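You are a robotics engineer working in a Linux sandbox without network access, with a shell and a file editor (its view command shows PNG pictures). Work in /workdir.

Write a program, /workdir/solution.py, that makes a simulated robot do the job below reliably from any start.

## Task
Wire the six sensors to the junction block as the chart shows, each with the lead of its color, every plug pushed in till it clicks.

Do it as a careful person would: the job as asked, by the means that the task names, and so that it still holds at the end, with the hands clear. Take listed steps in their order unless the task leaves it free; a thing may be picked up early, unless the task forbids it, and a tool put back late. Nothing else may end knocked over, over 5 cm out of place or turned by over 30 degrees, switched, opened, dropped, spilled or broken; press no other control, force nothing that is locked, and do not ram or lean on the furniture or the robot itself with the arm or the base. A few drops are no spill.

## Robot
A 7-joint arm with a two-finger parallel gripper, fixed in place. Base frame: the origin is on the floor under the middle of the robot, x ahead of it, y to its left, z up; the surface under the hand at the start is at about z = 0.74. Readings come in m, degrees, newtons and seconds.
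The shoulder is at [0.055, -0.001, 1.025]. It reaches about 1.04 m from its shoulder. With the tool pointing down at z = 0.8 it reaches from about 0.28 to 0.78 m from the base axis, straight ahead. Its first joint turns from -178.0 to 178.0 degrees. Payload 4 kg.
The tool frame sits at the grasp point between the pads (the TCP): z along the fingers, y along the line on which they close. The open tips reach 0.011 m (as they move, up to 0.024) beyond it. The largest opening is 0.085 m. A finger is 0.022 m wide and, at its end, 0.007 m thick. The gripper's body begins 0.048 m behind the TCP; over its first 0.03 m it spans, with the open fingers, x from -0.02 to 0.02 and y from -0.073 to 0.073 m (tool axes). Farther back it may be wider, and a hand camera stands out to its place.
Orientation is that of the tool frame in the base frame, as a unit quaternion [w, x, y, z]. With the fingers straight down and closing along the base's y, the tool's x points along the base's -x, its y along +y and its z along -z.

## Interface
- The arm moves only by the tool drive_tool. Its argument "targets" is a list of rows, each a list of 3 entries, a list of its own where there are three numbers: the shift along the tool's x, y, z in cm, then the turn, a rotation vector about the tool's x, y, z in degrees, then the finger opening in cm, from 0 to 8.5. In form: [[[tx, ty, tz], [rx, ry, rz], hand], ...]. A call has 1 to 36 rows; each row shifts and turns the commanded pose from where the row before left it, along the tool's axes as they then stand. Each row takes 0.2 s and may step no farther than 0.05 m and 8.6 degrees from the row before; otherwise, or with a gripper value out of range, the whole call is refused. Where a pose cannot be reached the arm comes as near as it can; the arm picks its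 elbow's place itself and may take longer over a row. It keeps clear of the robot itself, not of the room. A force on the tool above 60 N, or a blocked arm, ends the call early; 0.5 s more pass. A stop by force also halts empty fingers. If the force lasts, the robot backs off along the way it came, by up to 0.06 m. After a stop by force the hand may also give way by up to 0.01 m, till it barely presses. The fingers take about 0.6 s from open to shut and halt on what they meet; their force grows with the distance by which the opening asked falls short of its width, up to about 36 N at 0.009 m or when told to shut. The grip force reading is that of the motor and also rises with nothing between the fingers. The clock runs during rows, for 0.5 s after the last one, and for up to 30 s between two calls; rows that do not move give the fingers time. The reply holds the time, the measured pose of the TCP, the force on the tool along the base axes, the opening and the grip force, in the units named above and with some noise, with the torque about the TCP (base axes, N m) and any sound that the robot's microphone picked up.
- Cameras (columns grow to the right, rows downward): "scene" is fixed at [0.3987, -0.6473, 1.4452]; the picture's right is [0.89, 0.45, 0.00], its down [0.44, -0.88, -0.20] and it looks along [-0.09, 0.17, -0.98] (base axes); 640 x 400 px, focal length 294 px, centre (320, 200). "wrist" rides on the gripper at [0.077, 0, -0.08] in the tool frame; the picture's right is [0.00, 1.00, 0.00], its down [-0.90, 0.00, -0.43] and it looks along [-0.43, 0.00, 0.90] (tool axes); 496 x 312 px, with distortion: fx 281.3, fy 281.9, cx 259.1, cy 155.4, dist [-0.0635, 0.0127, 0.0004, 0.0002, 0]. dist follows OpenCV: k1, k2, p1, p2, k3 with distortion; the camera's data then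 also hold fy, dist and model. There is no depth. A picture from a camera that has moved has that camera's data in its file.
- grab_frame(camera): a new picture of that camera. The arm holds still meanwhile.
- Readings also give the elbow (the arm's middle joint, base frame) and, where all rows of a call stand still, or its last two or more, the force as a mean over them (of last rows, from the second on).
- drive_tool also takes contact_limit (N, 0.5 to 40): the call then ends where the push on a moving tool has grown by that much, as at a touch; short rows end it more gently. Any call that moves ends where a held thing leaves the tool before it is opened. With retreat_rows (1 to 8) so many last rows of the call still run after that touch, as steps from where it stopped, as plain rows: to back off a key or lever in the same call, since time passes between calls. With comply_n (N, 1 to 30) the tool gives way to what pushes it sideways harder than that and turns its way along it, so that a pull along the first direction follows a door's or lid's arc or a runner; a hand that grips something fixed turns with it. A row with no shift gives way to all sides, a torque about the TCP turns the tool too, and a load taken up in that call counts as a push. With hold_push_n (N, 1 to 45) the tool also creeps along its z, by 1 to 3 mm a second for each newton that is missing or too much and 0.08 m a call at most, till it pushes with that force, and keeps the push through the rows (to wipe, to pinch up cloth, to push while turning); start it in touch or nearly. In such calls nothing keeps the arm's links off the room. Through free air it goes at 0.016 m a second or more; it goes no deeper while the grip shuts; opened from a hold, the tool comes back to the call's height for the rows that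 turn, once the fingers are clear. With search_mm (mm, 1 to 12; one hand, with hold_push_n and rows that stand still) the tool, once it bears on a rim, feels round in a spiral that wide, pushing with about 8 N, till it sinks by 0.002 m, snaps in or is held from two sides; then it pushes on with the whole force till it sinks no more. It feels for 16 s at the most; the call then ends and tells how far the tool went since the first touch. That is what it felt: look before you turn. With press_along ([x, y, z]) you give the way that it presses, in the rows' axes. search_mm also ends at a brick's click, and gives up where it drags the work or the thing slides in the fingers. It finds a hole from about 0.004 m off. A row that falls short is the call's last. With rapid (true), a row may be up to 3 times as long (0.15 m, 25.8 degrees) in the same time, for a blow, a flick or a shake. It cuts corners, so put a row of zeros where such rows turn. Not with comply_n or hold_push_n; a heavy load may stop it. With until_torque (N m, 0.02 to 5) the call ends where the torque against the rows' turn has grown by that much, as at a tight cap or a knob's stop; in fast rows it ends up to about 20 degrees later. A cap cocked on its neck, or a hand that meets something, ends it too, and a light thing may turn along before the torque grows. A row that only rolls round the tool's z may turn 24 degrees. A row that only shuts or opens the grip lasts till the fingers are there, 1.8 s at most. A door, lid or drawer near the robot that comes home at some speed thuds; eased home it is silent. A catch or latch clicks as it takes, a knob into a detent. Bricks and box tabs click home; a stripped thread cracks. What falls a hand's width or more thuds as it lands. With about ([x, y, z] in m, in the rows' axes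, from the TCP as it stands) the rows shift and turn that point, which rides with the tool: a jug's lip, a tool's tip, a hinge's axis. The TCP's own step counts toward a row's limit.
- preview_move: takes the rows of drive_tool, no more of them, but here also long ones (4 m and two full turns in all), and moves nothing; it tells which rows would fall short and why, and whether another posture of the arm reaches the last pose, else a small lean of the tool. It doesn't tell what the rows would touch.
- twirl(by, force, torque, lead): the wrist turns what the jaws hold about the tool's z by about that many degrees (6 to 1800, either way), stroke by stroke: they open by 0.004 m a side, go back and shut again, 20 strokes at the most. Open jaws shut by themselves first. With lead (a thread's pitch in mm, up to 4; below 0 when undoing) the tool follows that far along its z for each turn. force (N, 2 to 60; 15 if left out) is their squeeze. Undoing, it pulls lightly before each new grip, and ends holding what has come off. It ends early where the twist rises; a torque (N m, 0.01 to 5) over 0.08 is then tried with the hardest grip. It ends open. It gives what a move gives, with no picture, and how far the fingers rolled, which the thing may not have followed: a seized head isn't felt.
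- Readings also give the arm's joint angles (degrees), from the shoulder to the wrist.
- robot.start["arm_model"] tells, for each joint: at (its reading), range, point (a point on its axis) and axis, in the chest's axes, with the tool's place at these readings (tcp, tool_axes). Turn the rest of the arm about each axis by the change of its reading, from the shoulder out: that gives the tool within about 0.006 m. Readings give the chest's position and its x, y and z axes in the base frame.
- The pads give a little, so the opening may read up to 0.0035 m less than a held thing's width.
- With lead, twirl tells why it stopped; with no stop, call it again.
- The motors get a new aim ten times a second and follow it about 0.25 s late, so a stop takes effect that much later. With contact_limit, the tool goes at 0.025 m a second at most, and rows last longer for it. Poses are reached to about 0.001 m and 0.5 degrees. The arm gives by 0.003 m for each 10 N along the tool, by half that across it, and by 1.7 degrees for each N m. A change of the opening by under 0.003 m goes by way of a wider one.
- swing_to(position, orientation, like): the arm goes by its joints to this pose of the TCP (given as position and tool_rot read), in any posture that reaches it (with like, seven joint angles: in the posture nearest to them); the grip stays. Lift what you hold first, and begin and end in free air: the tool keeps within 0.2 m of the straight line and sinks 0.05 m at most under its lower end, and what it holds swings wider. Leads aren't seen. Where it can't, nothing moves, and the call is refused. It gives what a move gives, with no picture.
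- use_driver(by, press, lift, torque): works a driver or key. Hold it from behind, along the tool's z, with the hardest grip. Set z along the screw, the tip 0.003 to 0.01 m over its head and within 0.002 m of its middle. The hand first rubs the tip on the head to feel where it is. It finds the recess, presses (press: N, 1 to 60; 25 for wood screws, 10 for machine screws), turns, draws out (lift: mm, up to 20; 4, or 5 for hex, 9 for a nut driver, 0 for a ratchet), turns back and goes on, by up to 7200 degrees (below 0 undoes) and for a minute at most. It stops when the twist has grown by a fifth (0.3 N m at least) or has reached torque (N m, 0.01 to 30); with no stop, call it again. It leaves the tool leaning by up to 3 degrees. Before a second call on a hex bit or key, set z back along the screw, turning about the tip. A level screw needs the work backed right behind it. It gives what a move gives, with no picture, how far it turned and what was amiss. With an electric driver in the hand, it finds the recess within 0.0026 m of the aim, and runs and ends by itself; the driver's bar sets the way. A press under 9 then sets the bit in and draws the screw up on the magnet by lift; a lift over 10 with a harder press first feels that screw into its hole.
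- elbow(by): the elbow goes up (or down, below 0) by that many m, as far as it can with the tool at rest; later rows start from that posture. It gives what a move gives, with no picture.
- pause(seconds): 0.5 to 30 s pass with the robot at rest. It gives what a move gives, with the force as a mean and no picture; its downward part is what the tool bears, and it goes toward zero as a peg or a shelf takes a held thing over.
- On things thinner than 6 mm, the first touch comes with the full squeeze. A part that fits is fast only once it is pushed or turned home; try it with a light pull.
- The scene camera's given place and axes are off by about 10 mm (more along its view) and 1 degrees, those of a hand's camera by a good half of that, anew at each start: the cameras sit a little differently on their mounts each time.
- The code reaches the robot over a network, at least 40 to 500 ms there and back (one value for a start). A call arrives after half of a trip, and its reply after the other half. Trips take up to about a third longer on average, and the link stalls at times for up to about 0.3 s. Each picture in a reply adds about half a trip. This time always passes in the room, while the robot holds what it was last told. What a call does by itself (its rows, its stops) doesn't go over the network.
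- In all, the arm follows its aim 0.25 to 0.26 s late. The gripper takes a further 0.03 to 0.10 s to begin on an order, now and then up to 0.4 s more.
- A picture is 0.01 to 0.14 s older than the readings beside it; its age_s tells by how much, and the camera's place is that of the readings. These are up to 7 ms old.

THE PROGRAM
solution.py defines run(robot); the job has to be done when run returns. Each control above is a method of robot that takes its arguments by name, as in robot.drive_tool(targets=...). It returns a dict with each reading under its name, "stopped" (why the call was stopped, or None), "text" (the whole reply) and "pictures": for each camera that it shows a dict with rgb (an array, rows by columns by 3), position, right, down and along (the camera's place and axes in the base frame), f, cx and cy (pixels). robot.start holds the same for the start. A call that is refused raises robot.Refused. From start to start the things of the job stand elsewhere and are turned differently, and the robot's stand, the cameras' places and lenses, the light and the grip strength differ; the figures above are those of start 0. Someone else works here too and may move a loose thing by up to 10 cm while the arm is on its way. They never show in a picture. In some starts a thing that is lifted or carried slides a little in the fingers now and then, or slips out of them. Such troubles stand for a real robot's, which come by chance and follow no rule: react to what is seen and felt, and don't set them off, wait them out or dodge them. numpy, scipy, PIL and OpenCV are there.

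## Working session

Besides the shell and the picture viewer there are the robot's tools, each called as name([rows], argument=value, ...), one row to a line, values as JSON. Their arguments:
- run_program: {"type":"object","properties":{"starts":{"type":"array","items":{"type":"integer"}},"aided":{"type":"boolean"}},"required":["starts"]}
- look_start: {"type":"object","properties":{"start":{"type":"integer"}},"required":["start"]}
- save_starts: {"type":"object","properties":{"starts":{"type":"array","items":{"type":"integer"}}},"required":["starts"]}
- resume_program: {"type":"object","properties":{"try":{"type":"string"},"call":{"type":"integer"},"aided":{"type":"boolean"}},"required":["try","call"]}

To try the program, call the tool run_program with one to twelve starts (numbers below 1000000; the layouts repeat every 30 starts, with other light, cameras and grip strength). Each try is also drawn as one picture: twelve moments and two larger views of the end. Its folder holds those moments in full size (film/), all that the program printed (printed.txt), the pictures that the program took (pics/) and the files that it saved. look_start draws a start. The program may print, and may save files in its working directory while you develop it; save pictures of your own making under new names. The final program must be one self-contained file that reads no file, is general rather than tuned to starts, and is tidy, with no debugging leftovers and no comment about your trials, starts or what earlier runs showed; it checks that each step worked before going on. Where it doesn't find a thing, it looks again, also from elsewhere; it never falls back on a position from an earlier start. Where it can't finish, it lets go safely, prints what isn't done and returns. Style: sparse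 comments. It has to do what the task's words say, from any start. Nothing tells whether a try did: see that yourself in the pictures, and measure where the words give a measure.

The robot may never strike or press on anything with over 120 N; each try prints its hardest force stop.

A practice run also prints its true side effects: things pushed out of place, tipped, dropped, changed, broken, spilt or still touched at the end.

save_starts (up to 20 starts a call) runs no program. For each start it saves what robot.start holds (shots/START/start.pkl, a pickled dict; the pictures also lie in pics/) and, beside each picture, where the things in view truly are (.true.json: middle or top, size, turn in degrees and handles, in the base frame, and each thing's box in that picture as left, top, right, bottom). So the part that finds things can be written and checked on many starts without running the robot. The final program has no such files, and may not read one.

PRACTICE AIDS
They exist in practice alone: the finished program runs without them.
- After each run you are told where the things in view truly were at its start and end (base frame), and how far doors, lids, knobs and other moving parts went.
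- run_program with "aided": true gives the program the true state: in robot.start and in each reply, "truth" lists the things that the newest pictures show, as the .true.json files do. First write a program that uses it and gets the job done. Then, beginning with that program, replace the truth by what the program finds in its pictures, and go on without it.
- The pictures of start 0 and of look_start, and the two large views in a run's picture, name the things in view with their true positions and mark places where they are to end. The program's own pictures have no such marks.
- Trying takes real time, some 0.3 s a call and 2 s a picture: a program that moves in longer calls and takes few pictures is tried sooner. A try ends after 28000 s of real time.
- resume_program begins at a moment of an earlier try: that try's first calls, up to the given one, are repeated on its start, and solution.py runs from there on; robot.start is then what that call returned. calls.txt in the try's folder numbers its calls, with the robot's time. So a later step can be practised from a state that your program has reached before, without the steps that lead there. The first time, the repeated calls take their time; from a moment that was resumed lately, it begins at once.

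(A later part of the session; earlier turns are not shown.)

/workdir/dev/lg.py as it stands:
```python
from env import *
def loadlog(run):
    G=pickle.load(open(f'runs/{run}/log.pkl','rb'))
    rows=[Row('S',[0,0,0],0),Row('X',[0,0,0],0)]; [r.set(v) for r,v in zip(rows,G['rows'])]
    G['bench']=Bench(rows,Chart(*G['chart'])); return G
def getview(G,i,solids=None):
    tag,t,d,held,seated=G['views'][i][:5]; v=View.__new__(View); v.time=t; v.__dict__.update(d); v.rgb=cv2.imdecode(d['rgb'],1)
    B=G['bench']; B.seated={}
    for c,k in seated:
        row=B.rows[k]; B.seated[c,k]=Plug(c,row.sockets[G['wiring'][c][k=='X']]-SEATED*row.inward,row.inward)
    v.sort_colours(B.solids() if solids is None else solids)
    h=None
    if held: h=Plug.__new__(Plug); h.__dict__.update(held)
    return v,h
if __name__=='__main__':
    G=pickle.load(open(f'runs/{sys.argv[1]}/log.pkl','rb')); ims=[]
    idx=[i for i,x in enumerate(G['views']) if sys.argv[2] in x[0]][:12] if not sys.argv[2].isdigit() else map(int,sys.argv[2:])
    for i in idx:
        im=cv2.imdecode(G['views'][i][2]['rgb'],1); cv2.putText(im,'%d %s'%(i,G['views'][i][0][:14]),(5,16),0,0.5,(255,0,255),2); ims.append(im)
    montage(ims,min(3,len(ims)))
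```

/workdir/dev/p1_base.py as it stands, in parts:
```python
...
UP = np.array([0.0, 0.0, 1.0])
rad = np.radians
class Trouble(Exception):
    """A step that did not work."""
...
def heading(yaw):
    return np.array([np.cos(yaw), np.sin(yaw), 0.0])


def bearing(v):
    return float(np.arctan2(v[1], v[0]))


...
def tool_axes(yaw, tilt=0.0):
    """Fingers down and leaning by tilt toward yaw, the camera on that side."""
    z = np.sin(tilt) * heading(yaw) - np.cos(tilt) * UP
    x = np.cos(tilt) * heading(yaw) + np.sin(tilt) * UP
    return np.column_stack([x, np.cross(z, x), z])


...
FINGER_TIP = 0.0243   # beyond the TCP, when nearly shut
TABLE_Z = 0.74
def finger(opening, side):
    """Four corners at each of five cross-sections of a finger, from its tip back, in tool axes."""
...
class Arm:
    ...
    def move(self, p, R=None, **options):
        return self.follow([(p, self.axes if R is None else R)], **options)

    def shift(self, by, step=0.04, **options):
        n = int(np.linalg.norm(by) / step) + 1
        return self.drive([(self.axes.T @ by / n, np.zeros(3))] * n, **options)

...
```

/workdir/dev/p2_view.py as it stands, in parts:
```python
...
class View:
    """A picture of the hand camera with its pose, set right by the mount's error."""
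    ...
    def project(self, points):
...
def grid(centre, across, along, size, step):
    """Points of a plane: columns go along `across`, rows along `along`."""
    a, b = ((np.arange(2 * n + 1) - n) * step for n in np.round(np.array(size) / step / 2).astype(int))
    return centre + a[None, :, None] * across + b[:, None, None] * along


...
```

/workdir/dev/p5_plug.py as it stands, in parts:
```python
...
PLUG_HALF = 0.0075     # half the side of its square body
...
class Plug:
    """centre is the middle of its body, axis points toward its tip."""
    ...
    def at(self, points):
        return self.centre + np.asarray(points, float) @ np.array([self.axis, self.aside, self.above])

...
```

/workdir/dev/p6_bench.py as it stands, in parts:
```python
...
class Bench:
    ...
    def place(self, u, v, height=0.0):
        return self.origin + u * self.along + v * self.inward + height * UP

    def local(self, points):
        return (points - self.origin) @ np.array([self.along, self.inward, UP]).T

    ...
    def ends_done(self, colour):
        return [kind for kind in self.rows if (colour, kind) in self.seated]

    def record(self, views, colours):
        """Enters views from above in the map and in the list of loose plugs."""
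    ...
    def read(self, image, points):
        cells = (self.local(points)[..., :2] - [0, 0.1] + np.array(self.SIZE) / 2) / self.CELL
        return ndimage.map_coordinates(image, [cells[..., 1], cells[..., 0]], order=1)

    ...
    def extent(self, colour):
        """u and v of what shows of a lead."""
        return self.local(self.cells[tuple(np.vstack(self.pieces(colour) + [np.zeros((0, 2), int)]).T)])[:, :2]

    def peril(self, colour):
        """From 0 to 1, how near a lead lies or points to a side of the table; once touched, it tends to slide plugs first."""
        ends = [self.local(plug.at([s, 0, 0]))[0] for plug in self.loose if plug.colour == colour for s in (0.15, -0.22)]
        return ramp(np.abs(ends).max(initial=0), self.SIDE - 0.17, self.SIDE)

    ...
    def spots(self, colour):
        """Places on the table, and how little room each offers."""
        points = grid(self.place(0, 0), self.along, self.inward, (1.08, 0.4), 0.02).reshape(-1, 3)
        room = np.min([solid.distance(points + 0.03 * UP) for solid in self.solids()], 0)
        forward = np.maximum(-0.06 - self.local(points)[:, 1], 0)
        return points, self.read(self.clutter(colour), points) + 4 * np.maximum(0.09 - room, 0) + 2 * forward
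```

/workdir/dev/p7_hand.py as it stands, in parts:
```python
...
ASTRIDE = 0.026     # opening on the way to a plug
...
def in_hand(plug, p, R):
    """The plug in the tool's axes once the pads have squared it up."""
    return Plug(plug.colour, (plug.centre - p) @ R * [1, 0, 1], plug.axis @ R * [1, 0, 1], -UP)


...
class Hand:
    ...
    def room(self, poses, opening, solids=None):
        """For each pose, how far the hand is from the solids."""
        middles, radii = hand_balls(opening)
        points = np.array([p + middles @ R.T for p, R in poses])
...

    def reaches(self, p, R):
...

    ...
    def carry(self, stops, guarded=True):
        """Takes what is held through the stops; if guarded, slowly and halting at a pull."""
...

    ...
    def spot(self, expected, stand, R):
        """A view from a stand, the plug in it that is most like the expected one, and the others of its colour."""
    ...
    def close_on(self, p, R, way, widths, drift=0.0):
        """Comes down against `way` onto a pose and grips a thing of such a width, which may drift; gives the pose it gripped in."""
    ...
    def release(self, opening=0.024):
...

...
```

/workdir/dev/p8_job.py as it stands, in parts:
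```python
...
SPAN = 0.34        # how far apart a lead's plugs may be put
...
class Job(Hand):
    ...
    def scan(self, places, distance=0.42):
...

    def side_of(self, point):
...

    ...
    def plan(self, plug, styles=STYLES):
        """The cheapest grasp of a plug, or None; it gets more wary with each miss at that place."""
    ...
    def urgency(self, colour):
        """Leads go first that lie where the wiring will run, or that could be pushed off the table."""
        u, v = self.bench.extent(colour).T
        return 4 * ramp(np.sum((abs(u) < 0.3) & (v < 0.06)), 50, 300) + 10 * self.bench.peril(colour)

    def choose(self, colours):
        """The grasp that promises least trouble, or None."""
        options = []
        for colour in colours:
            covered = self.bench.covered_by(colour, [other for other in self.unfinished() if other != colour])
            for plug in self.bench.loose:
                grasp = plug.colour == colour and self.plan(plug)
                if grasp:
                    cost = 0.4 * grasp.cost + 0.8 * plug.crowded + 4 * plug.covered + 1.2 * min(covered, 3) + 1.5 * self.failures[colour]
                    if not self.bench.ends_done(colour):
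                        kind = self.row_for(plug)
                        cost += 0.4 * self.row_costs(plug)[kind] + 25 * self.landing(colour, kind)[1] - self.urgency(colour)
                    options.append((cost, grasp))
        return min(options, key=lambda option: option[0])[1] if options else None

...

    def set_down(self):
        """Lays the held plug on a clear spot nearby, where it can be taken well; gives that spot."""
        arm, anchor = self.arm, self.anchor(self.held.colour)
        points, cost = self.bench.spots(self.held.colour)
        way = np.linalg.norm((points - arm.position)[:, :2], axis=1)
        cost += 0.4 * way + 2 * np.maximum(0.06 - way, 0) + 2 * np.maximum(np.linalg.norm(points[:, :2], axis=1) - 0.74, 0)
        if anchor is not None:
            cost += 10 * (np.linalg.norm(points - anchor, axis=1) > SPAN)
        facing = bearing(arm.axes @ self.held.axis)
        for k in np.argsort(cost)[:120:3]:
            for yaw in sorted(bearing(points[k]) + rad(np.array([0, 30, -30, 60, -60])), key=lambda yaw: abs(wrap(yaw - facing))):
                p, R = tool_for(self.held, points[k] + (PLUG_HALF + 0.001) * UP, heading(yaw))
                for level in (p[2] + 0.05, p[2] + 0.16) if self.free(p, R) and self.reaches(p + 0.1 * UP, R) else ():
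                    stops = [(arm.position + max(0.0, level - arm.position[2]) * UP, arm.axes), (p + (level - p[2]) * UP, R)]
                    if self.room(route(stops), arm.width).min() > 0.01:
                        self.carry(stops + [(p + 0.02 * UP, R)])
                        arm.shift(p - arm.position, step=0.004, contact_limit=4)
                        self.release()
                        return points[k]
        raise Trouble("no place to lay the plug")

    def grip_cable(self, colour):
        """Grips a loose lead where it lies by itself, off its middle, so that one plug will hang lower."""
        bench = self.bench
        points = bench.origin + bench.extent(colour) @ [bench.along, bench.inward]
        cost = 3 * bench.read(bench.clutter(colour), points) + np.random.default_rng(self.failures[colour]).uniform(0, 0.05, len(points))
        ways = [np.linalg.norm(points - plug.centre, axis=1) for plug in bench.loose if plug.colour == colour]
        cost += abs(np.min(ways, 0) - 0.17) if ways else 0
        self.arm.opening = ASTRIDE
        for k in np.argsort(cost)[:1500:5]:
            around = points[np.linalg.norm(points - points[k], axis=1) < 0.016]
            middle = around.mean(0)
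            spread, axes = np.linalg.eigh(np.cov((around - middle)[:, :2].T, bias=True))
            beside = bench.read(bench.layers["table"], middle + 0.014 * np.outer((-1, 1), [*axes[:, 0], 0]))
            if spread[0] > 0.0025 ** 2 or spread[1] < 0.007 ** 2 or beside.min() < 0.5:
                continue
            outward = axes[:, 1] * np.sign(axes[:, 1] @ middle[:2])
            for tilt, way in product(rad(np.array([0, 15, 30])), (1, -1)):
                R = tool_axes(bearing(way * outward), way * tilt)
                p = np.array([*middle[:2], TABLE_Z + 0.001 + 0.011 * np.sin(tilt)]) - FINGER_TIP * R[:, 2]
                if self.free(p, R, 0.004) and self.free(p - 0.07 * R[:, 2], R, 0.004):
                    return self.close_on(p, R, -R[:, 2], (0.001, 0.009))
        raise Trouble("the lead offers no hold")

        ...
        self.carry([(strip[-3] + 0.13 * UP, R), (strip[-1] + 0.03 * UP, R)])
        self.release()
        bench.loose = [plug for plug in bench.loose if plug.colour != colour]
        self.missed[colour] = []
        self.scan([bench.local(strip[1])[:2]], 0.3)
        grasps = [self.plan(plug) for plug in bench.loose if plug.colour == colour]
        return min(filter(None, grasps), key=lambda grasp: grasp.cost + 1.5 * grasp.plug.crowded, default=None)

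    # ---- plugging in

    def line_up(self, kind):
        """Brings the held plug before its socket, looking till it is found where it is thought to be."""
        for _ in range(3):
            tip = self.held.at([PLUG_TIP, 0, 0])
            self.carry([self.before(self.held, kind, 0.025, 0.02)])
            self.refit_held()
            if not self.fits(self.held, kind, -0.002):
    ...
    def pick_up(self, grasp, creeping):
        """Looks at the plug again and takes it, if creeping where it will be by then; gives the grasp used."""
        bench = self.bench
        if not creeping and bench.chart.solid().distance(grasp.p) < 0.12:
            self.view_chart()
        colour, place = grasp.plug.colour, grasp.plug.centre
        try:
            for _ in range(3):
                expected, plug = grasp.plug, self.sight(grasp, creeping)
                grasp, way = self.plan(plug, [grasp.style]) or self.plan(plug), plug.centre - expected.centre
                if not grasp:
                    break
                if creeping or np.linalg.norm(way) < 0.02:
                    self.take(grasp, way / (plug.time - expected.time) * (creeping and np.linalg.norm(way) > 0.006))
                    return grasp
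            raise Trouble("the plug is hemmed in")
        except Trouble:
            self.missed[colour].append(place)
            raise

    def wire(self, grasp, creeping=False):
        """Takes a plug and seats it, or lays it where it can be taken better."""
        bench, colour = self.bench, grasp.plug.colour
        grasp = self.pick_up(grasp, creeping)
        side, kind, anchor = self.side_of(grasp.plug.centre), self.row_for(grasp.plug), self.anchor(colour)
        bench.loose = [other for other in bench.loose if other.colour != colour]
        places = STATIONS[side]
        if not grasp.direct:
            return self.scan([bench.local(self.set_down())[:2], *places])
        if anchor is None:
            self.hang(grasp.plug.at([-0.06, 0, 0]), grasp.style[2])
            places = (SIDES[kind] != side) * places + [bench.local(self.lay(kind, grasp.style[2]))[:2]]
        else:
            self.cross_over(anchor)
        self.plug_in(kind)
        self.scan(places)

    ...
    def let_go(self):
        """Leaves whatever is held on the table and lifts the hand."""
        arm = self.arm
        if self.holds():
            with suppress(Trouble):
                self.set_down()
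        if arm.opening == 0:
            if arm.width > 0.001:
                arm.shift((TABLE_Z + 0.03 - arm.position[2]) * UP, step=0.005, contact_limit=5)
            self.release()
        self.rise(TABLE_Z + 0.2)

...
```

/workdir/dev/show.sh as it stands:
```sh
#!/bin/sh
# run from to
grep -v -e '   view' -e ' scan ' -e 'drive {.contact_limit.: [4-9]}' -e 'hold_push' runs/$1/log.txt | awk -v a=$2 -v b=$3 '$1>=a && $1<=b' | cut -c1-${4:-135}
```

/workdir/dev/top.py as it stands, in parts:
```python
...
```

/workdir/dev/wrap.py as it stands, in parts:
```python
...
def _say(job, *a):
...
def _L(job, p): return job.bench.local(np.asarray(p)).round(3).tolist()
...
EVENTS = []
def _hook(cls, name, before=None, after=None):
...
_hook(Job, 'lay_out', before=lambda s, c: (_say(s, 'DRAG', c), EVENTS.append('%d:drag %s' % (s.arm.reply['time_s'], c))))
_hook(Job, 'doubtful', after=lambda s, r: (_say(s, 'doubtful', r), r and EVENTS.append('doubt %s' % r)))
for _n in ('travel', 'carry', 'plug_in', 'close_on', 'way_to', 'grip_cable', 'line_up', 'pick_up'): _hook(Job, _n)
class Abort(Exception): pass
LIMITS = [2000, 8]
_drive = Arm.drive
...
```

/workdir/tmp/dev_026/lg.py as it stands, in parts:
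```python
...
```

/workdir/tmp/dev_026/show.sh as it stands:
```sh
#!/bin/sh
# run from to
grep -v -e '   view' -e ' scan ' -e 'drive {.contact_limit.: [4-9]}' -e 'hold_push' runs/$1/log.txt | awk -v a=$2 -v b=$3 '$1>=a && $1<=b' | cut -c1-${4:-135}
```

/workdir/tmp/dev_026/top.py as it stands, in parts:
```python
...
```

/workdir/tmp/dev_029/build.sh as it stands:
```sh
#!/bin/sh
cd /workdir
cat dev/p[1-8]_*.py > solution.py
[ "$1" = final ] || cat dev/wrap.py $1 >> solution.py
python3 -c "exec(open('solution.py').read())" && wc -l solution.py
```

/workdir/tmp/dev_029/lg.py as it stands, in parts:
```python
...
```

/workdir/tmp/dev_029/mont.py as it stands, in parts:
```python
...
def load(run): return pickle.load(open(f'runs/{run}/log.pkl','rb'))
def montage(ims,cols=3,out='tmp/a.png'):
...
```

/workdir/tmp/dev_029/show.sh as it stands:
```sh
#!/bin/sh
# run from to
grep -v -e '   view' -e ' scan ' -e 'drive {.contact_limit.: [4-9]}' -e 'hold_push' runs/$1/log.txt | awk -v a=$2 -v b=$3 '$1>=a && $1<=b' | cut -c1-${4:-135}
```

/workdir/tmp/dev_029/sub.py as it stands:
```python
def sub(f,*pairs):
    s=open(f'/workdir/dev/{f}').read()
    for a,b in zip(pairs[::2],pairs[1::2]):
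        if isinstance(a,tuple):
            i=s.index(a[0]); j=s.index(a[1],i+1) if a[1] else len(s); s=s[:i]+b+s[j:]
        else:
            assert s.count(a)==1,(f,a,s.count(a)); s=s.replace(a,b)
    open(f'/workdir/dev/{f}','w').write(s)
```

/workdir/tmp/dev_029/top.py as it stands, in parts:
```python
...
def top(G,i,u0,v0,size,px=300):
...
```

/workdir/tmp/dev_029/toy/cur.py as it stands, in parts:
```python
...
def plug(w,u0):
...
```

View /workdir/runs/033_start64/film.png

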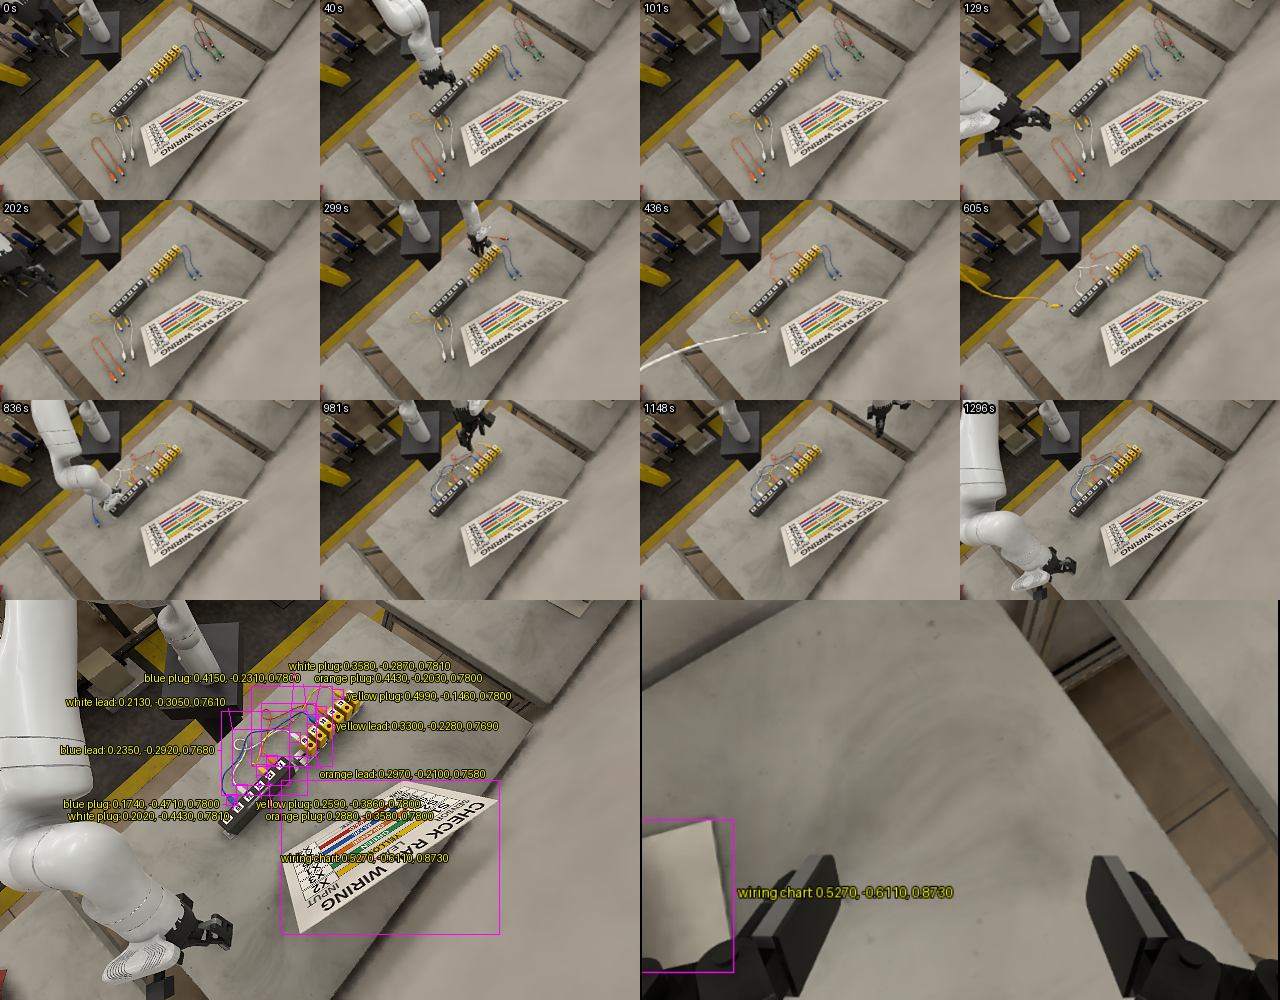

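```bash
cd /workdir; awk '$1>=159 && $1<=192' runs/033_start64/log.txt | sed 's/stopped in row.*| w/| w/' | cut -c1-190; python3 dev/top.py 033_start64,-0.47,0.1,0.4,100,160; grep -h "TROUBLE in carry" runs/0[23]*/log.txt | grep force | sed 's/the force on.*| w/| w/' | cut -c1-140 | awk '{print}' | tail -32
```

```text
 159.8  took 0.0159 c[-0.9, 0.0, 20.7] pitch9.9 yaw-0.0 off [-0.  -0.4  1.1]
 181.3      drive {'contact_limit': 6} stop=row 32: the force on the tool chan heard=None F=[1.0, 1.3, -0.1] w=0.017 j= 
 181.3 !! TROUBLE in carry the lead caught or slipped | | w 0.017 [-0.508, 0.1, 0.515] 
 182.9      drive {'contact_limit': 6} stop=row 2: the force on the tool chang heard=None F=[0.1, 0.3, -0.7] w=0.0163 j= 
 182.9 !! TROUBLE in carry the lead caught or slipped | | w 0.0163 [-0.506, 0.097, 0.501] 
 183.8      drive {'contact_limit': 6} stop=row 1: the force on the tool chang heard=None F=[-0.1, 0.0, 0.5] w=0.0163 j= 
 183.8 !! TROUBLE in carry the lead caught or slipped | | w 0.0163 [-0.505, 0.096, 0.5] 
 184.6      drive {'contact_limit': 6} stop=row 1: the force on the tool chang heard=None F=[1.8, 4.6, -0.1] w=0.0167 j= 
 184.6 !! TROUBLE in carry the lead caught or slipped | | w 0.0167 [-0.505, 0.096, 0.5] 
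 184.6 !! TROUBLE in wire the lead caught or slipped | | w 0.0167 [-0.505, 0.096, 0.5] 
 185.5      drive {'contact_limit': 6} stop=row 1: the force on the tool chang heard=None F=[-0.1, 0.0, -0.8] w=0.0167 j= 
 185.5 !! TROUBLE in carry the lead caught or slipped | | w 0.0167 [-0.505, 0.096, 0.5] 
 186.4      drive {'contact_limit': 5} stop=row 2: the force on the tool chang heard=None F=[0.1, 0.3, -1.2] w=0.0165 j= 
 187.6      drive {} stop= heard=thud F=[0.07, -0.13, -0.15] w=0.0235 j= 
 189.1      drive {} stop= heard=thud, thud, thud, thud F=[0.4, -0.4, -0.6] w=0.0235 j= 
1211.1 !! TROUBLE in carry the lead caught or slipped | stopped in row 8: | w 0.0153 [-0.157, -0.087, 0.126] 
1213.9 !! TROUBLE in carry the lead caught or slipped | stopped in row 4: | w 0.0153 [-0.185, -0.075, 0.134] 
1322.7 !! TROUBLE in carry the lead caught or slipped | stopped in row 16: | w 0.0032 [-0.126, -0.052, 0.137] 
 693.1 !! TROUBLE in carry the lead caught or slipped | stopped in row 31: | w 0.0147 [0.311, -0.063, 0.407] 
1498.1 !! TROUBLE in carry the lead caught or slipped | stopped in row 2: | w 0.0031 [0.43, -0.11, 0.028] 
 181.3 !! TROUBLE in carry the lead caught or slipped | stopped in row 32: | w 0.017 [-0.508, 0.1, 0.515] 
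 182.9 !! TROUBLE in carry the lead caught or slipped | stopped in row 2: | w 0.0163 [-0.506, 0.097, 0.501] 
 183.8 !! TROUBLE in carry the lead caught or slipped | stopped in row 1: | w 0.0163 [-0.505, 0.096, 0.5] 
 184.6 !! TROUBLE in carry the lead caught or slipped | stopped in row 1: | w 0.0167 [-0.505, 0.096, 0.5] 
 185.5 !! TROUBLE in carry the lead caught or slipped | stopped in row 1: | w 0.0167 [-0.505, 0.096, 0.5] 
```

View /workdir/tmp/a.png

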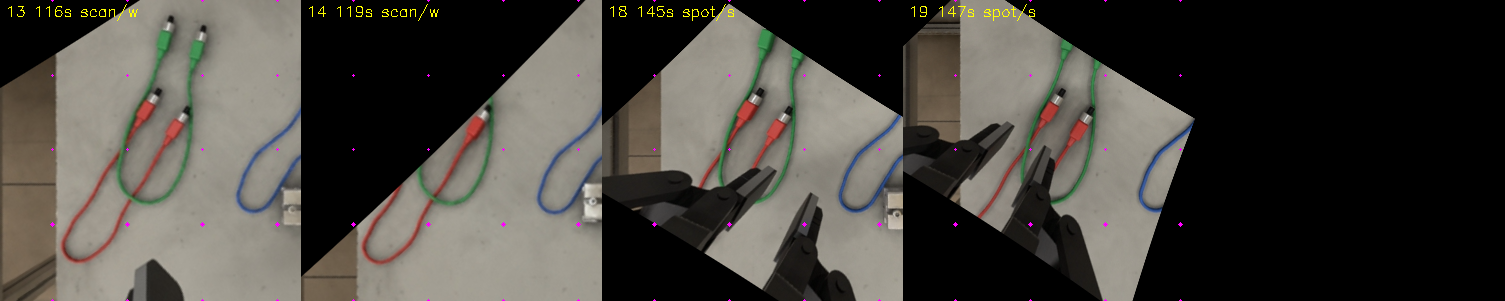

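```bash
cd /workdir; for r in 112 106 97; do echo == $r; dev/show.sh 033_start$r 0 2010 130 | grep -v -e ' refit' -e ' pushed True'  -e ' take ' -e ' took' -e ' sight ' -e prepared -e "drive" | sed 's/ p0 / /; s/op0.02[16] //; s/0.007\]/]/'; done
```

```text
== 112
 112.7 WIRE green[-0.512, 0.201, ] y-31 b0.84 n0.67 flip1 tilt10 roll9 cost1.3 direct []
 177.8  laid [-0.49, -0.05, 0.0]
 206.5 WIRE green[-0.46, -0.041, ] y43 b0.81 n0.42 crowded flip1 tilt0 roll0 cost0.0 direct ['S']
 279.7 WIRE orange[0.447, 0.231, ] y-34 b0.93 n0.56 flip1 tilt20 roll0 cost0.7 direct []
 356.6  laid [-0.38, -0.05, 0.0]
 395.1 WIRE orange[-0.297, -0.03, ] y1 b0.90 n0.32 flip1 tilt0 roll0 cost0.0 direct ['S']
 477.5 WIRE red[-0.523, 0.125, ] y12 b0.92 n0.59 crowded flip1 tilt10 roll0 cost0.3 direct []
 491.5 !! TROUBLE in pick_up the plug is hemmed in | None | w 0.0258 [-0.521, 0.105, 0.116] 
 512.1 WIRE red[-0.523, 0.125, ] y11 b0.93 n0.54 crowded flip1 tilt10 roll0 cost2.3 direct []
 529.3 !! TROUBLE in pick_up the plug is hemmed in | None | w 0.0264 [-0.519, 0.106, 0.119] 
 550.0 WIRE yellow[0.332, 0.064, ] y-32 b0.95 n0.60 flip1 tilt0 roll0 cost0.2 direct []
 626.4  laid [-0.51, -0.05, 0.0]
 666.1 SEARCH yellow
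 678.8 START OVER yellow
 736.7  laid [-0.51, -0.05, 0.0]
 761.5 SEARCH yellow
 772.7 START OVER yellow
 831.7  laid [-0.51, -0.05, 0.0]
 858.5 WIRE yellow[-0.534, -0.039, ] y87 b0.96 n0.46 flip1 tilt0 roll0 cost0.0 direct ['S']
 939.9 WIRE red[-0.523, 0.126, ] y11 b0.92 n0.57 crowded flip1 tilt10 roll0 cost4.3 direct []
 953.8 !! TROUBLE in pick_up the plug is hemmed in | None | w 0.0262 [-0.519, 0.108, 0.121] 
 975.4 WIRE blue[-0.395, 0.221, ] y1 b0.88 n0.51 flip1 tilt10 roll0 cost0.3 direct []
1064.2  laid [0.45, -0.04, 0.0]
1104.4 WIRE blue[0.431, -0.018, ] y-35 b0.93 n0.63 flip1 tilt0 roll0 cost0.0 direct ['X']
1185.7  pushed False [] off [ -5.4 -14.1   2.6]
1189.4  did not stay
1234.2 SEARCH white
1305.2 DRAG white
1371.2 WIRE white[0.306, 0.11, ] y42 b0.86 n0.59 flip1 tilt0 roll0 cost0.0 direct []
1384.0 !! TROUBLE in close_on something is in the fingers' way | None | w 0.0259 [0.262, 0.228, 0.101] llow a turn about the tool'
1408.1 WIRE white[0.261, 0.234, ] y31 b0.81 n0.47 crowded flip1 tilt10 roll-16 cost3.5 direct []
1485.9  laid [0.42, 0.02, 0.0]
1513.6 WIRE white[0.352, 0.058, ] y-17 b0.85 n0.55 flip1 tilt0 roll0 cost0.0 direct ['X']
1582.1 SEARCH red
1623.4 DRAG red
1697.2 SEARCH red
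1738.6 WIRE red[-0.363, 0.132, ] y-34 b0.93 n0.64 crowded flip1 tilt10 roll0 cost0.3 direct []
1760.4 !! TROUBLE in pick_up the plug is hemmed in | None | w 0.026 [-0.374, 0.116, 0.115] 
1781.8 SEARCH red
1830.2 DRAG red
1909.5 WIRE red[-0.395, 0.049, ] y-36 b0.93 n0.72 flip1 tilt0 roll0 cost0.0 direct []
1976.0  laid [0.41, -0.02, 0.0]
== 106
 106.7 WIRE green[-0.523, 0.018, ] y7 b0.87 n0.79 flip1 tilt10 roll0 cost0.3 direct []
 172.4  laid [-0.41, -0.02, 0.0]
 200.8 WIRE green[-0.411, -0.0, ] y25 b0.89 n0.74 flip1 tilt0 roll0 cost0.0 direct ['S']
 274.0 WIRE orange[0.557, 0.191, ] y2 b0.92 n0.76 flip1 tilt10 roll0 cost0.3 direct []
 357.9  laid [-0.41, -0.02, 0.0]
 397.8 WIRE orange[-0.324, -0.005, ] y10 b0.90 n0.76 flip1 tilt0 roll0 cost0.8 direct ['S']
 479.2 WIRE blue[-0.384, 0.088, ] y45 b0.92 n0.75 flip1 tilt0 roll0 cost0.0 direct []
 555.4  laid [0.41, -0.02, 0.0]
 594.7 WIRE blue[0.357, -0.01, ] y-5 b0.92 n0.75 flip1 tilt0 roll0 cost0.0 direct ['X']
 673.2 WIRE white[0.349, 0.255, ] y-32 b0.89 n0.79 flip1 tilt10 roll0 cost0.3 direct []
 736.5  laid [0.41, -0.02, 0.0]
 764.9 WIRE white[0.428, -0.021, ] y-41 b0.83 n0.75 flip1 tilt0 roll0 cost0.0 direct ['X']
 837.2 SEARCH yellow
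 877.1 DRAG yellow
 949.1 SEARCH red
 991.8 DRAG red
1082.7 WIRE yellow[0.585, -0.096, ] y-60 b0.95 n0.80 crowded flip1 tilt0 roll0 cost0.0 direct []
1108.9 !! TROUBLE in close_on something is in the fingers' way | None | w 0.0257 [0.585, -0.095, 0.119] 
1135.2 WIRE yellow[0.589, -0.1, ] y-50 b0.83 n0.76 crowded flip1 tilt0 roll0 cost2.0 direct []
1153.2 !! TROUBLE in close_on something is in the fingers' way | None | w 0.0266 [0.588, -0.097, 0.12] 
1177.9 WIRE yellow[0.587, -0.095, ] y-64 b0.95 n0.81 crowded flip1 tilt0 roll0 cost4.0 direct []
1196.6 !! TROUBLE in close_on something is in the fingers' way | None | w 0.0267 [0.59, -0.095, 0.119] 
1221.0 SEARCH red
1259.7 DRAG red
1327.2 SEARCH red
1359.9 WIRE red[-0.444, 0.075, ] y-13 b0.95 n0.81 crowded flip1 tilt10 roll0 cost0.3 direct []
1369.6 !! TROUBLE in pick_up the plug is hemmed in | None | w 0.0262 [-0.449, 0.055, 0.116] 
1390.8 SEARCH red
1428.2 WIRE red[-0.444, 0.075, ] y-13 b0.95 n0.81 crowded flip1 tilt10 roll0 cost2.3 direct []
1438.1 !! TROUBLE in pick_up the plug is hemmed in | None | w 0.0263 [-0.449, 0.057, 0.121] 
1459.1 WIRE yellow[0.612, -0.13, ] y-36 b0.89 n0.57 crowded flip1 tilt0 roll0 cost0.4 direct []
1472.6 !! TROUBLE in pick_up the plug is hemmed in | None | w 0.0257 [0.612, -0.13, 0.114] 
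1500.0 SEARCH red
1557.9 DRAG red
1627.3 WIRE red[-0.355, 0.109, ] y-29 b0.94 n0.81 flip1 tilt20 roll0 cost2.1 direct []
1653.6  set down [-0.4, 0.06, 0.0]
1663.1 WIRE red[-0.405, 0.045, ] y-20 b0.92 n0.79 flip1 tilt0 roll0 cost0.1 direct []
1733.3  laid [0.42, 0.02, 0.0]
1769.9 WIRE red[0.371, -0.032, ] y-53 b0.93 n0.77 flip1 tilt0 roll0 cost0.0 direct ['X']
1843.5 SEARCH yellow
1883.2 DRAG yellow
1951.0 SEARCH yellow
== 97
 110.7 WIRE green[-0.506, 0.029, ] y19 b0.88 n0.69 crowded flip1 tilt0 roll0 cost0.0 direct []
 174.5  laid [-0.38, -0.06, 0.0]
 197.3  pushed False [] off [-0.3 -1.4  4.3]
 204.2 RESEAT ('green', 'S')
 230.1 WIRE green[-0.364, -0.039, ] y26 b0.86 n0.63 flip1 tilt0 roll0 cost0.0 direct ['S']
 303.5 WIRE orange[0.463, 0.27, ] y-24 b0.94 n0.70 flip1 tilt30 roll0 cost3.0 INDIRECT []
 342.8  set down [0.4, 0.1, 0.0]
 353.3 WIRE orange[0.595, 0.157, ] y-43 b0.94 n0.87 flip1 tilt30 roll0 cost3.0 INDIRECT []
 392.8  set down [0.52, -0.0, 0.0]
 401.6 WIRE orange[0.524, 0.0, ] y-63 b0.94 n0.77 flip1 tilt0 roll0 cost0.0 direct []
 474.5  laid [-0.39, -0.06, 0.0]
 513.2 WIRE orange[-0.316, -0.022, ] y0 b0.92 n0.66 flip1 tilt10 roll0 cost0.3 direct ['S']
 584.0 WIRE red[-0.467, 0.152, ] y13 b0.88 n0.72 crowded flip1 tilt0 roll0 cost0.0 direct []
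 597.4 !! TROUBLE in pick_up the plug is hemmed in | None | w 0.026 [-0.468, 0.151, 0.116] 
 619.5 WIRE yellow[0.335, 0.181, ] y-2 b0.94 n0.70 flip1 tilt0 roll0 cost0.0 direct []
 705.5  laid [-0.39, -0.06, 0.0]
 741.0 WIRE yellow[-0.428, -0.067, ] y29 b0.92 n0.65 flip1 tilt0 roll0 cost0.0 direct ['S']
 818.1 WIRE red[-0.466, 0.152, ] y15 b0.87 n0.72 crowded flip1 tilt0 roll0 cost2.0 direct []
 831.1 !! TROUBLE in pick_up the plug is hemmed in | None | w 0.0254 [-0.466, 0.151, 0.119] 
 852.3 WIRE blue[-0.321, 0.206, ] y-19 b0.92 n0.66 flip1 tilt0 roll0 cost0.0 direct []
 928.7  laid [0.38, -0.03, 0.0]
 969.7 WIRE blue[0.409, -0.001, ] y-28 b0.93 n0.75 flip1 tilt0 roll0 cost0.0 direct ['X']
1044.8 WIRE red[-0.466, 0.152, ] y15 b0.86 n0.72 crowded flip1 tilt0 roll0 cost4.0 direct []
1058.7 !! TROUBLE in pick_up the plug is hemmed in | None | w 0.0264 [-0.466, 0.152, 0.121] 
1080.0 SEARCH white
1155.1 DRAG white
1220.0 WIRE white[0.35, 0.111, ] y30 b0.85 n0.77 flip1 tilt20 roll0 cost2.1 direct []
1226.1 !! TROUBLE in pick_up the plug is hemmed in | None | w 0.0215 [0.355, 0.101, 0.112] 
1250.5 SEARCH white
1326.7 DRAG white
1401.0 WIRE white[0.462, 0.179, ] y-5 b0.90 n0.77 flip1 tilt20 roll0 cost0.7 direct []
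1405.1 !! TROUBLE in pick_up the plug is hemmed in | None | w 0.0256 [0.462, 0.167, 0.112] 
1432.7 SEARCH red
1475.8 DRAG red
1538.2 WIRE red[-0.433, 0.079, ] y-22 b0.93 n0.77 flip1 tilt0 roll0 cost0.0 direct []
1604.8  laid [0.4, -0.05, 0.0]
1645.3 WIRE red[0.409, -0.016, ] y-16 b0.94 n0.72 flip1 tilt0 roll0 cost0.0 direct ['X']
1716.7 SEARCH white
1777.5 DRAG white
1843.5 WIRE white[0.398, 0.061, ] y36 b0.92 n0.73 flip1 tilt0 roll0 cost0.0 direct []
1897.7  laid [0.42, 0.02, 0.0]
1922.3  pushed False [] off [-0.2 -2.5  6.4]
1929.6 RESEAT ('white', 'X')
1953.7  pushed False [] off [-0.5  5.5  2.5]
1963.8 WIRE white[0.302, -0.042, ] y-54 b0.84 n0.80 flip1 tilt0 roll9 cost1.0 direct ['X']
```

```bash
cd /workdir; cat > dev/tops.py <<'EOF'
# run,u,v,size,t : the last view at or before t
from top import *
ims=[];L={}
for spec in sys.argv[1:]:
    run,u0,v0,size,t=spec.split(','); G=L.setdefault(run,None) or loadlog(run); L[run]=G; u0,v0,size,t=map(float,(u0,v0,size,t)); P=G['bench'].place(u0,v0); best=None
    for i,x in enumerate(G['views']):
        v=View.__new__(View); v.__dict__.update(x[2]); uv=v.project(P)
        if x[1]<=t+0.1 and 20<uv[0]<476 and 0<uv[1]<290 and (P-v.position)@v.axes[:,2]>0.05 and 'chart' not in x[0]: best=i
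    ims.append(top(G,best,u0,v0,size))
montage(ims,5)
EOF
python3 dev/tops.py 033_start112,-0.5,0.03,0.36,477 033_start112,0.33,0.1,0.36,1234 033_start112,-0.42,0.03,0.4,1700  033_start112,-0.42,0.03,0.4,1910 033_start112,0.36,0.03,0.4,1372 033_start106,0.4,0.1,0.5,877 033_start106,0.45,0,0.5,950 033_start106,-0.42,0.03,0.4,1360 033_start106,-0.42,0.03,0.4,1628 033_start106,0.45,-0.05,0.4,1951 033_start97,-0.47,0.05,0.36,584 033_start97,0.43,0.08,0.36,1081 033_start97,0.40,0.03,0.4,1221 033_start97,0.44,0.08,0.4,1402 033_start49,-0.47,0.03,0.4,1052
```

```text
(no output)
```

View /workdir/tmp/a.png

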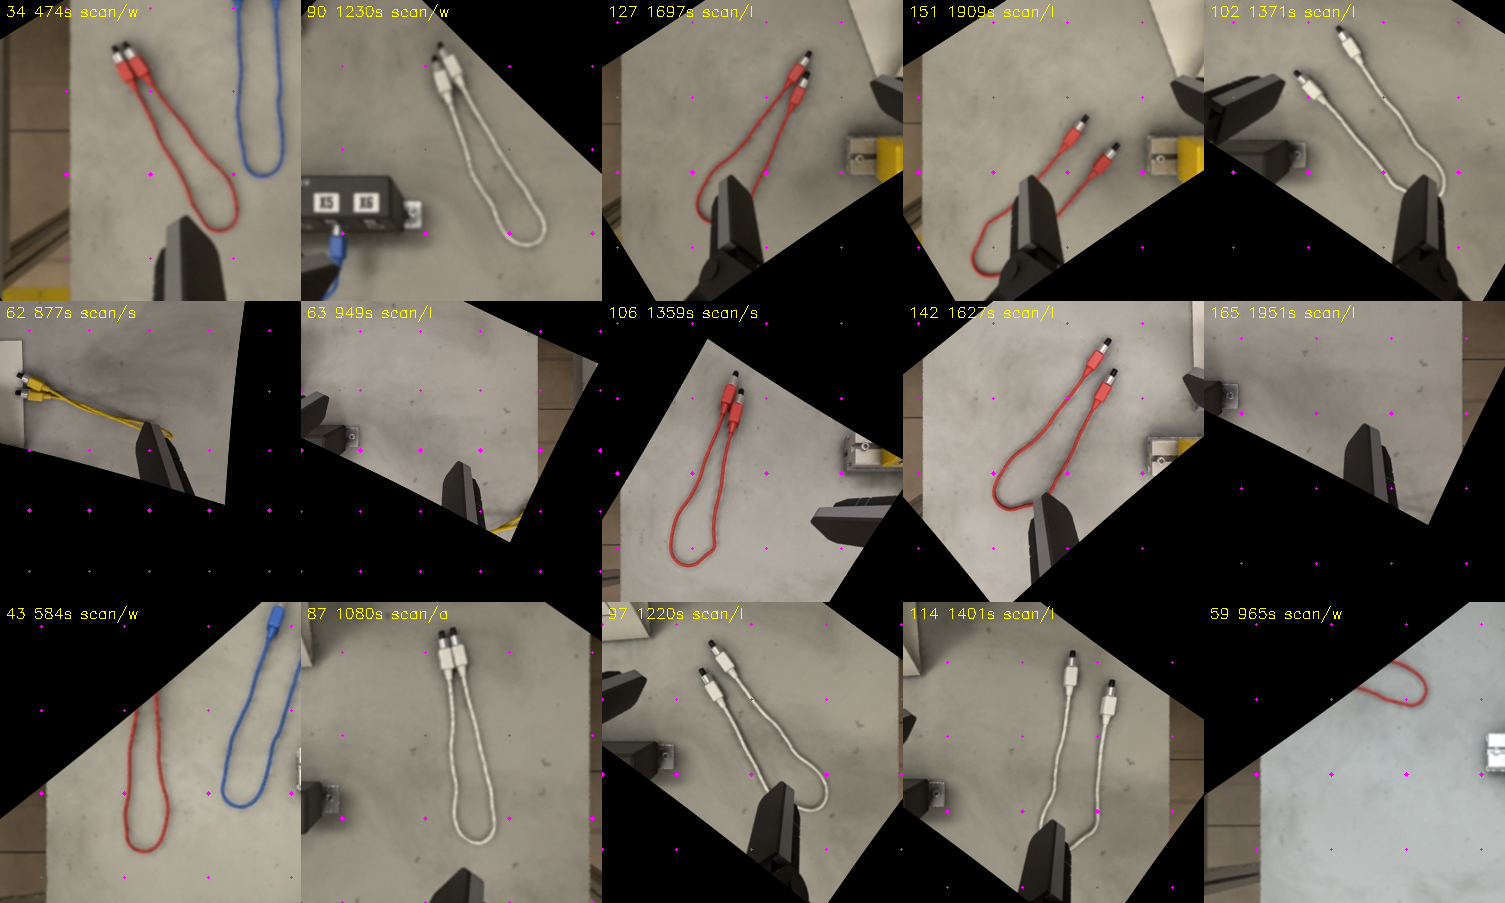

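```bash
cd /workdir/dev; python3 - <<'EOF'
from sub import sub
sub('p8_job.py', "1.2 * min(covered, 3)", "5 * min(covered, 2)", "+ 10 * self.bench.peril(colour)", "+ 8 * self.bench.peril(colour)",
('    def set_down(self):', '        facing = bearing'), '''    def set_down(self, former=None):
        """Lays the held plug on a clear spot nearby, well beside its former line, where it can be taken; gives that spot."""
        arm, anchor = self.arm, self.anchor(self.held.colour)
        points, cost = self.bench.spots(self.held.colour)
        way = np.linalg.norm((points - arm.position - arm.axes @ self.held.centre)[:, :2], axis=1)
        cost += 0.4 * way + 2 * np.maximum(np.linalg.norm(points[:, :2], axis=1) - 0.74, 0)
        if former:
            cost += 2 * np.maximum(0.1 - abs((points - former.centre) @ former.aside), 0)
        if anchor is None:
            cost += np.maximum(0.08 - self.bench.local(points)[:, 1], 0)
        else:
            cost += 10 * (np.linalg.norm(points - anchor, axis=1) > SPAN)
''', ('    def grip_cable(self, colour):', '    # ---- plugging in'), '''    def hold_for(self, colour):
        """Tool pose and opening to grip a loose lead where it lies by itself, close behind a plug if possible."""
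        bench = self.bench
        places = bench.extent(colour)
        points = bench.origin + places @ [bench.along, bench.inward]
        necks = [np.linalg.norm(points - plug.at([-0.06, 0, 0]), axis=1) for plug in bench.loose if plug.colour == colour]
        cost = np.min(necks + [np.ones(len(points))], 0) + bench.read(bench.clutter(colour), points) + 0.3 * abs(abs(places[:, 0]) - 0.43)
        cost += np.random.default_rng(self.failures[colour]).uniform(0, 0.02, len(points))
        for k in np.argsort(cost)[::5]:
            around = points[np.linalg.norm(points - points[k], axis=1) < 0.012]
            middle = around.mean(0)
            spread, axes = np.linalg.eigh(np.cov((around - middle)[:, :2].T, bias=True))
            if spread[0] > 0.0025 ** 2 or spread[1] < 0.006 ** 2:
                continue
            outward = heading(bearing(axes[:, 1] * np.sign(axes[:, 1] @ middle[:2])))
            for opening, tilt, way in product((ASTRIDE, 0.014), rad(np.array([0, 15, 30, 40])), (1, -1)):
                steps = product((-0.011, 0, 0.011), np.outer((-1, 1), np.linspace(0.008, opening / 2 + 0.009, 5)).ravel())
                if bench.read(bench.layers["table"], middle + np.array(list(steps)) @ [outward, np.cross(UP, outward)]).min() > 0.3:
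                    R = tool_axes(bearing(way * outward), way * tilt)
                    p = middle + (0.001 + 0.011 * np.sin(tilt)) * UP - FINGER_TIP * R[:, 2]
                    if all(self.room([(at, R)], opening)[0] > 0.004 and self.reaches(at, R) for at in (p, p - 0.07 * R[:, 2])):
                        return p, R, opening
        raise Trouble("the lead offers no hold")

    def draw_near(self, colour):
        """Lifts a loose lead by its cable and lays it on a clear strip, its plugs away from the robot and the table's side."""
        arm, bench = self.arm, self.bench
        side, clutter = self.side_of(arm.position), bench.clutter(colour)
        strips = [np.linspace(bench.place(side * (u - 0.07), 0.2), bench.place(side * u, -0.1), 9) for u in np.arange(0.44, 0.53, 0.02)]
        strip = min(strips, key=lambda strip: bench.read(clutter, strip).mean() + 0.1 * abs(side * bench.local(strip[0])[0] - 0.4))
        R = tool_axes(bench.yaw + side * rad(85))
        self.carry([(arm.position + 0.05 * UP, arm.axes), (arm.position + 0.44 * UP, arm.axes)])
        self.carry([(strip[1] + 0.44 * UP, R), (strip[1] + 0.33 * UP, R)], guarded=False)
        self.carry([(strip[-3] + 0.13 * UP, R), (strip[-1] + 0.03 * UP, R)])
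        self.release()
        return strip[2]

    def lay_out(self, colour):
        """Moves a loose lead by its cable so that a plug comes free; gives a grasp of it, or None."""
        arm, bench = self.arm, self.bench
        self.scan([bench.local(self.hold_for(colour)[0])[:2]], 0.24)
        p, R, arm.opening = self.hold_for(colour)
        pose = self.close_on(p, R, -R[:, 2], (0.001, 0.009))
        plugs = [plug for plug in bench.loose if plug.colour == colour]
        bench.loose, self.missed[colour] = [plug for plug in bench.loose if plug not in plugs], []
        nearest = min(plugs, key=lambda plug: np.linalg.norm(plug.centre - p), default=None)
        if nearest and np.linalg.norm(nearest.centre - p) < 0.15:
            former = Plug(colour, [*nearest.centre[:2], TABLE_Z + PLUG_HALF], (nearest.centre - p - FINGER_TIP * R[:, 2]) * [1, 1, 0])
            self.held = in_hand(former, *pose)
            place = self.set_down(former)
        else:
            place = self.draw_near(colour)
        self.scan([bench.local(place)[:2]], 0.3)
        grasps = [self.plan(plug) for plug in bench.loose if plug.colour == colour]
        return min(filter(None, grasps), key=lambda grasp: grasp.cost + 1.5 * grasp.plug.crowded, default=None)

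''', '''            raise Trouble("the plug is hemmed in")
''', '''            self.missed[colour] += [place] * 2 * (grasp is None)
            raise Trouble("the plug is hemmed in")
''', 'bench.local(self.set_down())[:2]', 'bench.local(self.set_down(grasp.plug))[:2]',
'''                arm.shift((TABLE_Z + 0.03 - arm.position[2]) * UP, step=0.005, contact_limit=5)
''', '''                if arm.position[2] > TABLE_Z + 0.3 and not (self.held and self.bench.ends_done(self.held.colour)):
                    arm.move(self.bench.place(0.43 * self.side_of(arm.position), 0.05, 0.3), step=0.01, contact_limit=15)
                arm.shift((TABLE_Z + 0.03 - arm.position[2]) * UP, step=0.005, contact_limit=15)
''')
sub('wrap.py', "'grip_cable'", "'hold_for'", "LIMITS = [2000, 8]", "LIMITS = [2600, 10]", "_hook(Job, 'doubtful'", "_hook(Job, 'hold_for', after=lambda s, r, c: _say(s, ' hold', _L(s, r[0]), r[2]))\n_hook(Job, 'draw_near', before=lambda s, c: (_say(s, ' draw near'), EVENTS.append('near')))\n_hook(Job, 'doubtful'")
EOF
cd ..; dev/build.sh; cat > dev/t12.py <<'EOF'
# offline: hold_for on logged states
from top import *
ims=[]
for spec in sys.argv[1:]:
    run,col,t=spec.split(','); G=loadlog(run); s=int(run.split('start')[1])%30
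    class FR: start=pickle.load(open(f'shots/{s}/start.pkl','rb'))
    J=Job(FR); J.bench=B=G['bench']; J.wiring=G['wiring']; J.mount=G['mount']
    idx=[i for i,x in enumerate(G['views']) if x[0].startswith('scan') and x[1]<=float(t)+0.1][-6:]
    for i in idx: B.record([getview(G,i)[0]],[col])
    t0=time.time()
    try: p,R,op=J.hold_for(col)
    except Trouble as e: print(spec,e); continue
    tip=p+FINGER_TIP*R[:,2]; u,v,_=B.local(tip); print(spec,B.local(tip).round(3),op,'%.1fs'%(time.time()-t0),[np.linalg.norm(q.centre-p).round(3) for q in B.loose])
    pts=grid(B.place(u,v),B.along,-B.inward,(0.3,0.3),0.001); im=np.dstack([B.read(B.layers[col],pts)*255,B.read(B.layers['table'],pts)*120,B.read(B.layers['table'],pts)*120]).astype(np.uint8).copy()
    for side in (-1,1):
        q=B.local(p+finger(op,side)[0]@R.T)[[0,1,3,2]]; cv2.polylines(im,[np.int32(np.c_[150+(q[:,0]-u)*1000,150-(q[:,1]-v)*1000])],True,(255,255,0))
    ims.append(im[:300,:300])
montage(ims,5)
EOF
python3 dev/t12.py 033_start112,red,1623 033_start112,white,1305 033_start112,red,1830 033_start106,yellow,877 033_start106,red,991 033_start106,red,1557 033_start106,yellow,1883 033_start97,white,1155 033_start97,red,1475 033_start97,white,1326 033_start49,red,1090 029_start34,orange,1000 029_start67,orange,1362 029_start76,white,1451 029_start76,white,1620
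```

```text
1805 solution.py
033_start112,red,1623 [-0.476  0.081  0.001] 0.014 0.1s [np.float64(0.062), np.float64(0.068)]
033_start112,white,1305 [0.361 0.142 0.001] 0.026 0.1s [np.float64(0.055), np.float64(0.062)]
033_start112,red,1830 [-0.4    0.082  0.001] 0.014 0.1s [np.float64(0.048), np.float64(0.065)]
033_start106,yellow,877 [0.344 0.154 0.001] 0.026 0.1s []
033_start106,red,991 [-0.458  0.292  0.008] 0.026 40.2s [np.float64(0.224), np.float64(0.226)]
033_start106,red,1557 [-0.456  0.019  0.001] 0.014 0.1s [np.float64(0.061), np.float64(0.082)]
033_start106,yellow,1883 [ 0.528 -0.12   0.001] 0.026 0.1s [np.float64(0.068)]
033_start97,white,1155 [0.429 0.133 0.004] 0.014 0.1s [np.float64(0.071), np.float64(0.067)]
033_start97,red,1475 [-0.46   0.096  0.001] 0.026 0.1s [np.float64(0.059)]
033_start97,white,1326 [0.387 0.117 0.001] 0.026 0.1s [np.float64(0.05), np.float64(0.065)]
033_start49,red,1090 [-0.427  0.102  0.004] 0.026 0.1s []
029_start34,orange,1000 [0.472 0.194 0.007] 0.014 0.1s [np.float64(0.069), np.float64(0.079)]
029_start67,orange,1362 [0.482 0.081 0.004] 0.026 0.1s []
029_start76,white,1451 [0.445 0.094 0.001] 0.026 0.1s [np.float64(0.051), np.float64(0.06)]
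029_start76,white,1620 [0.436 0.325 0.006] 0.026 0.3s []
```

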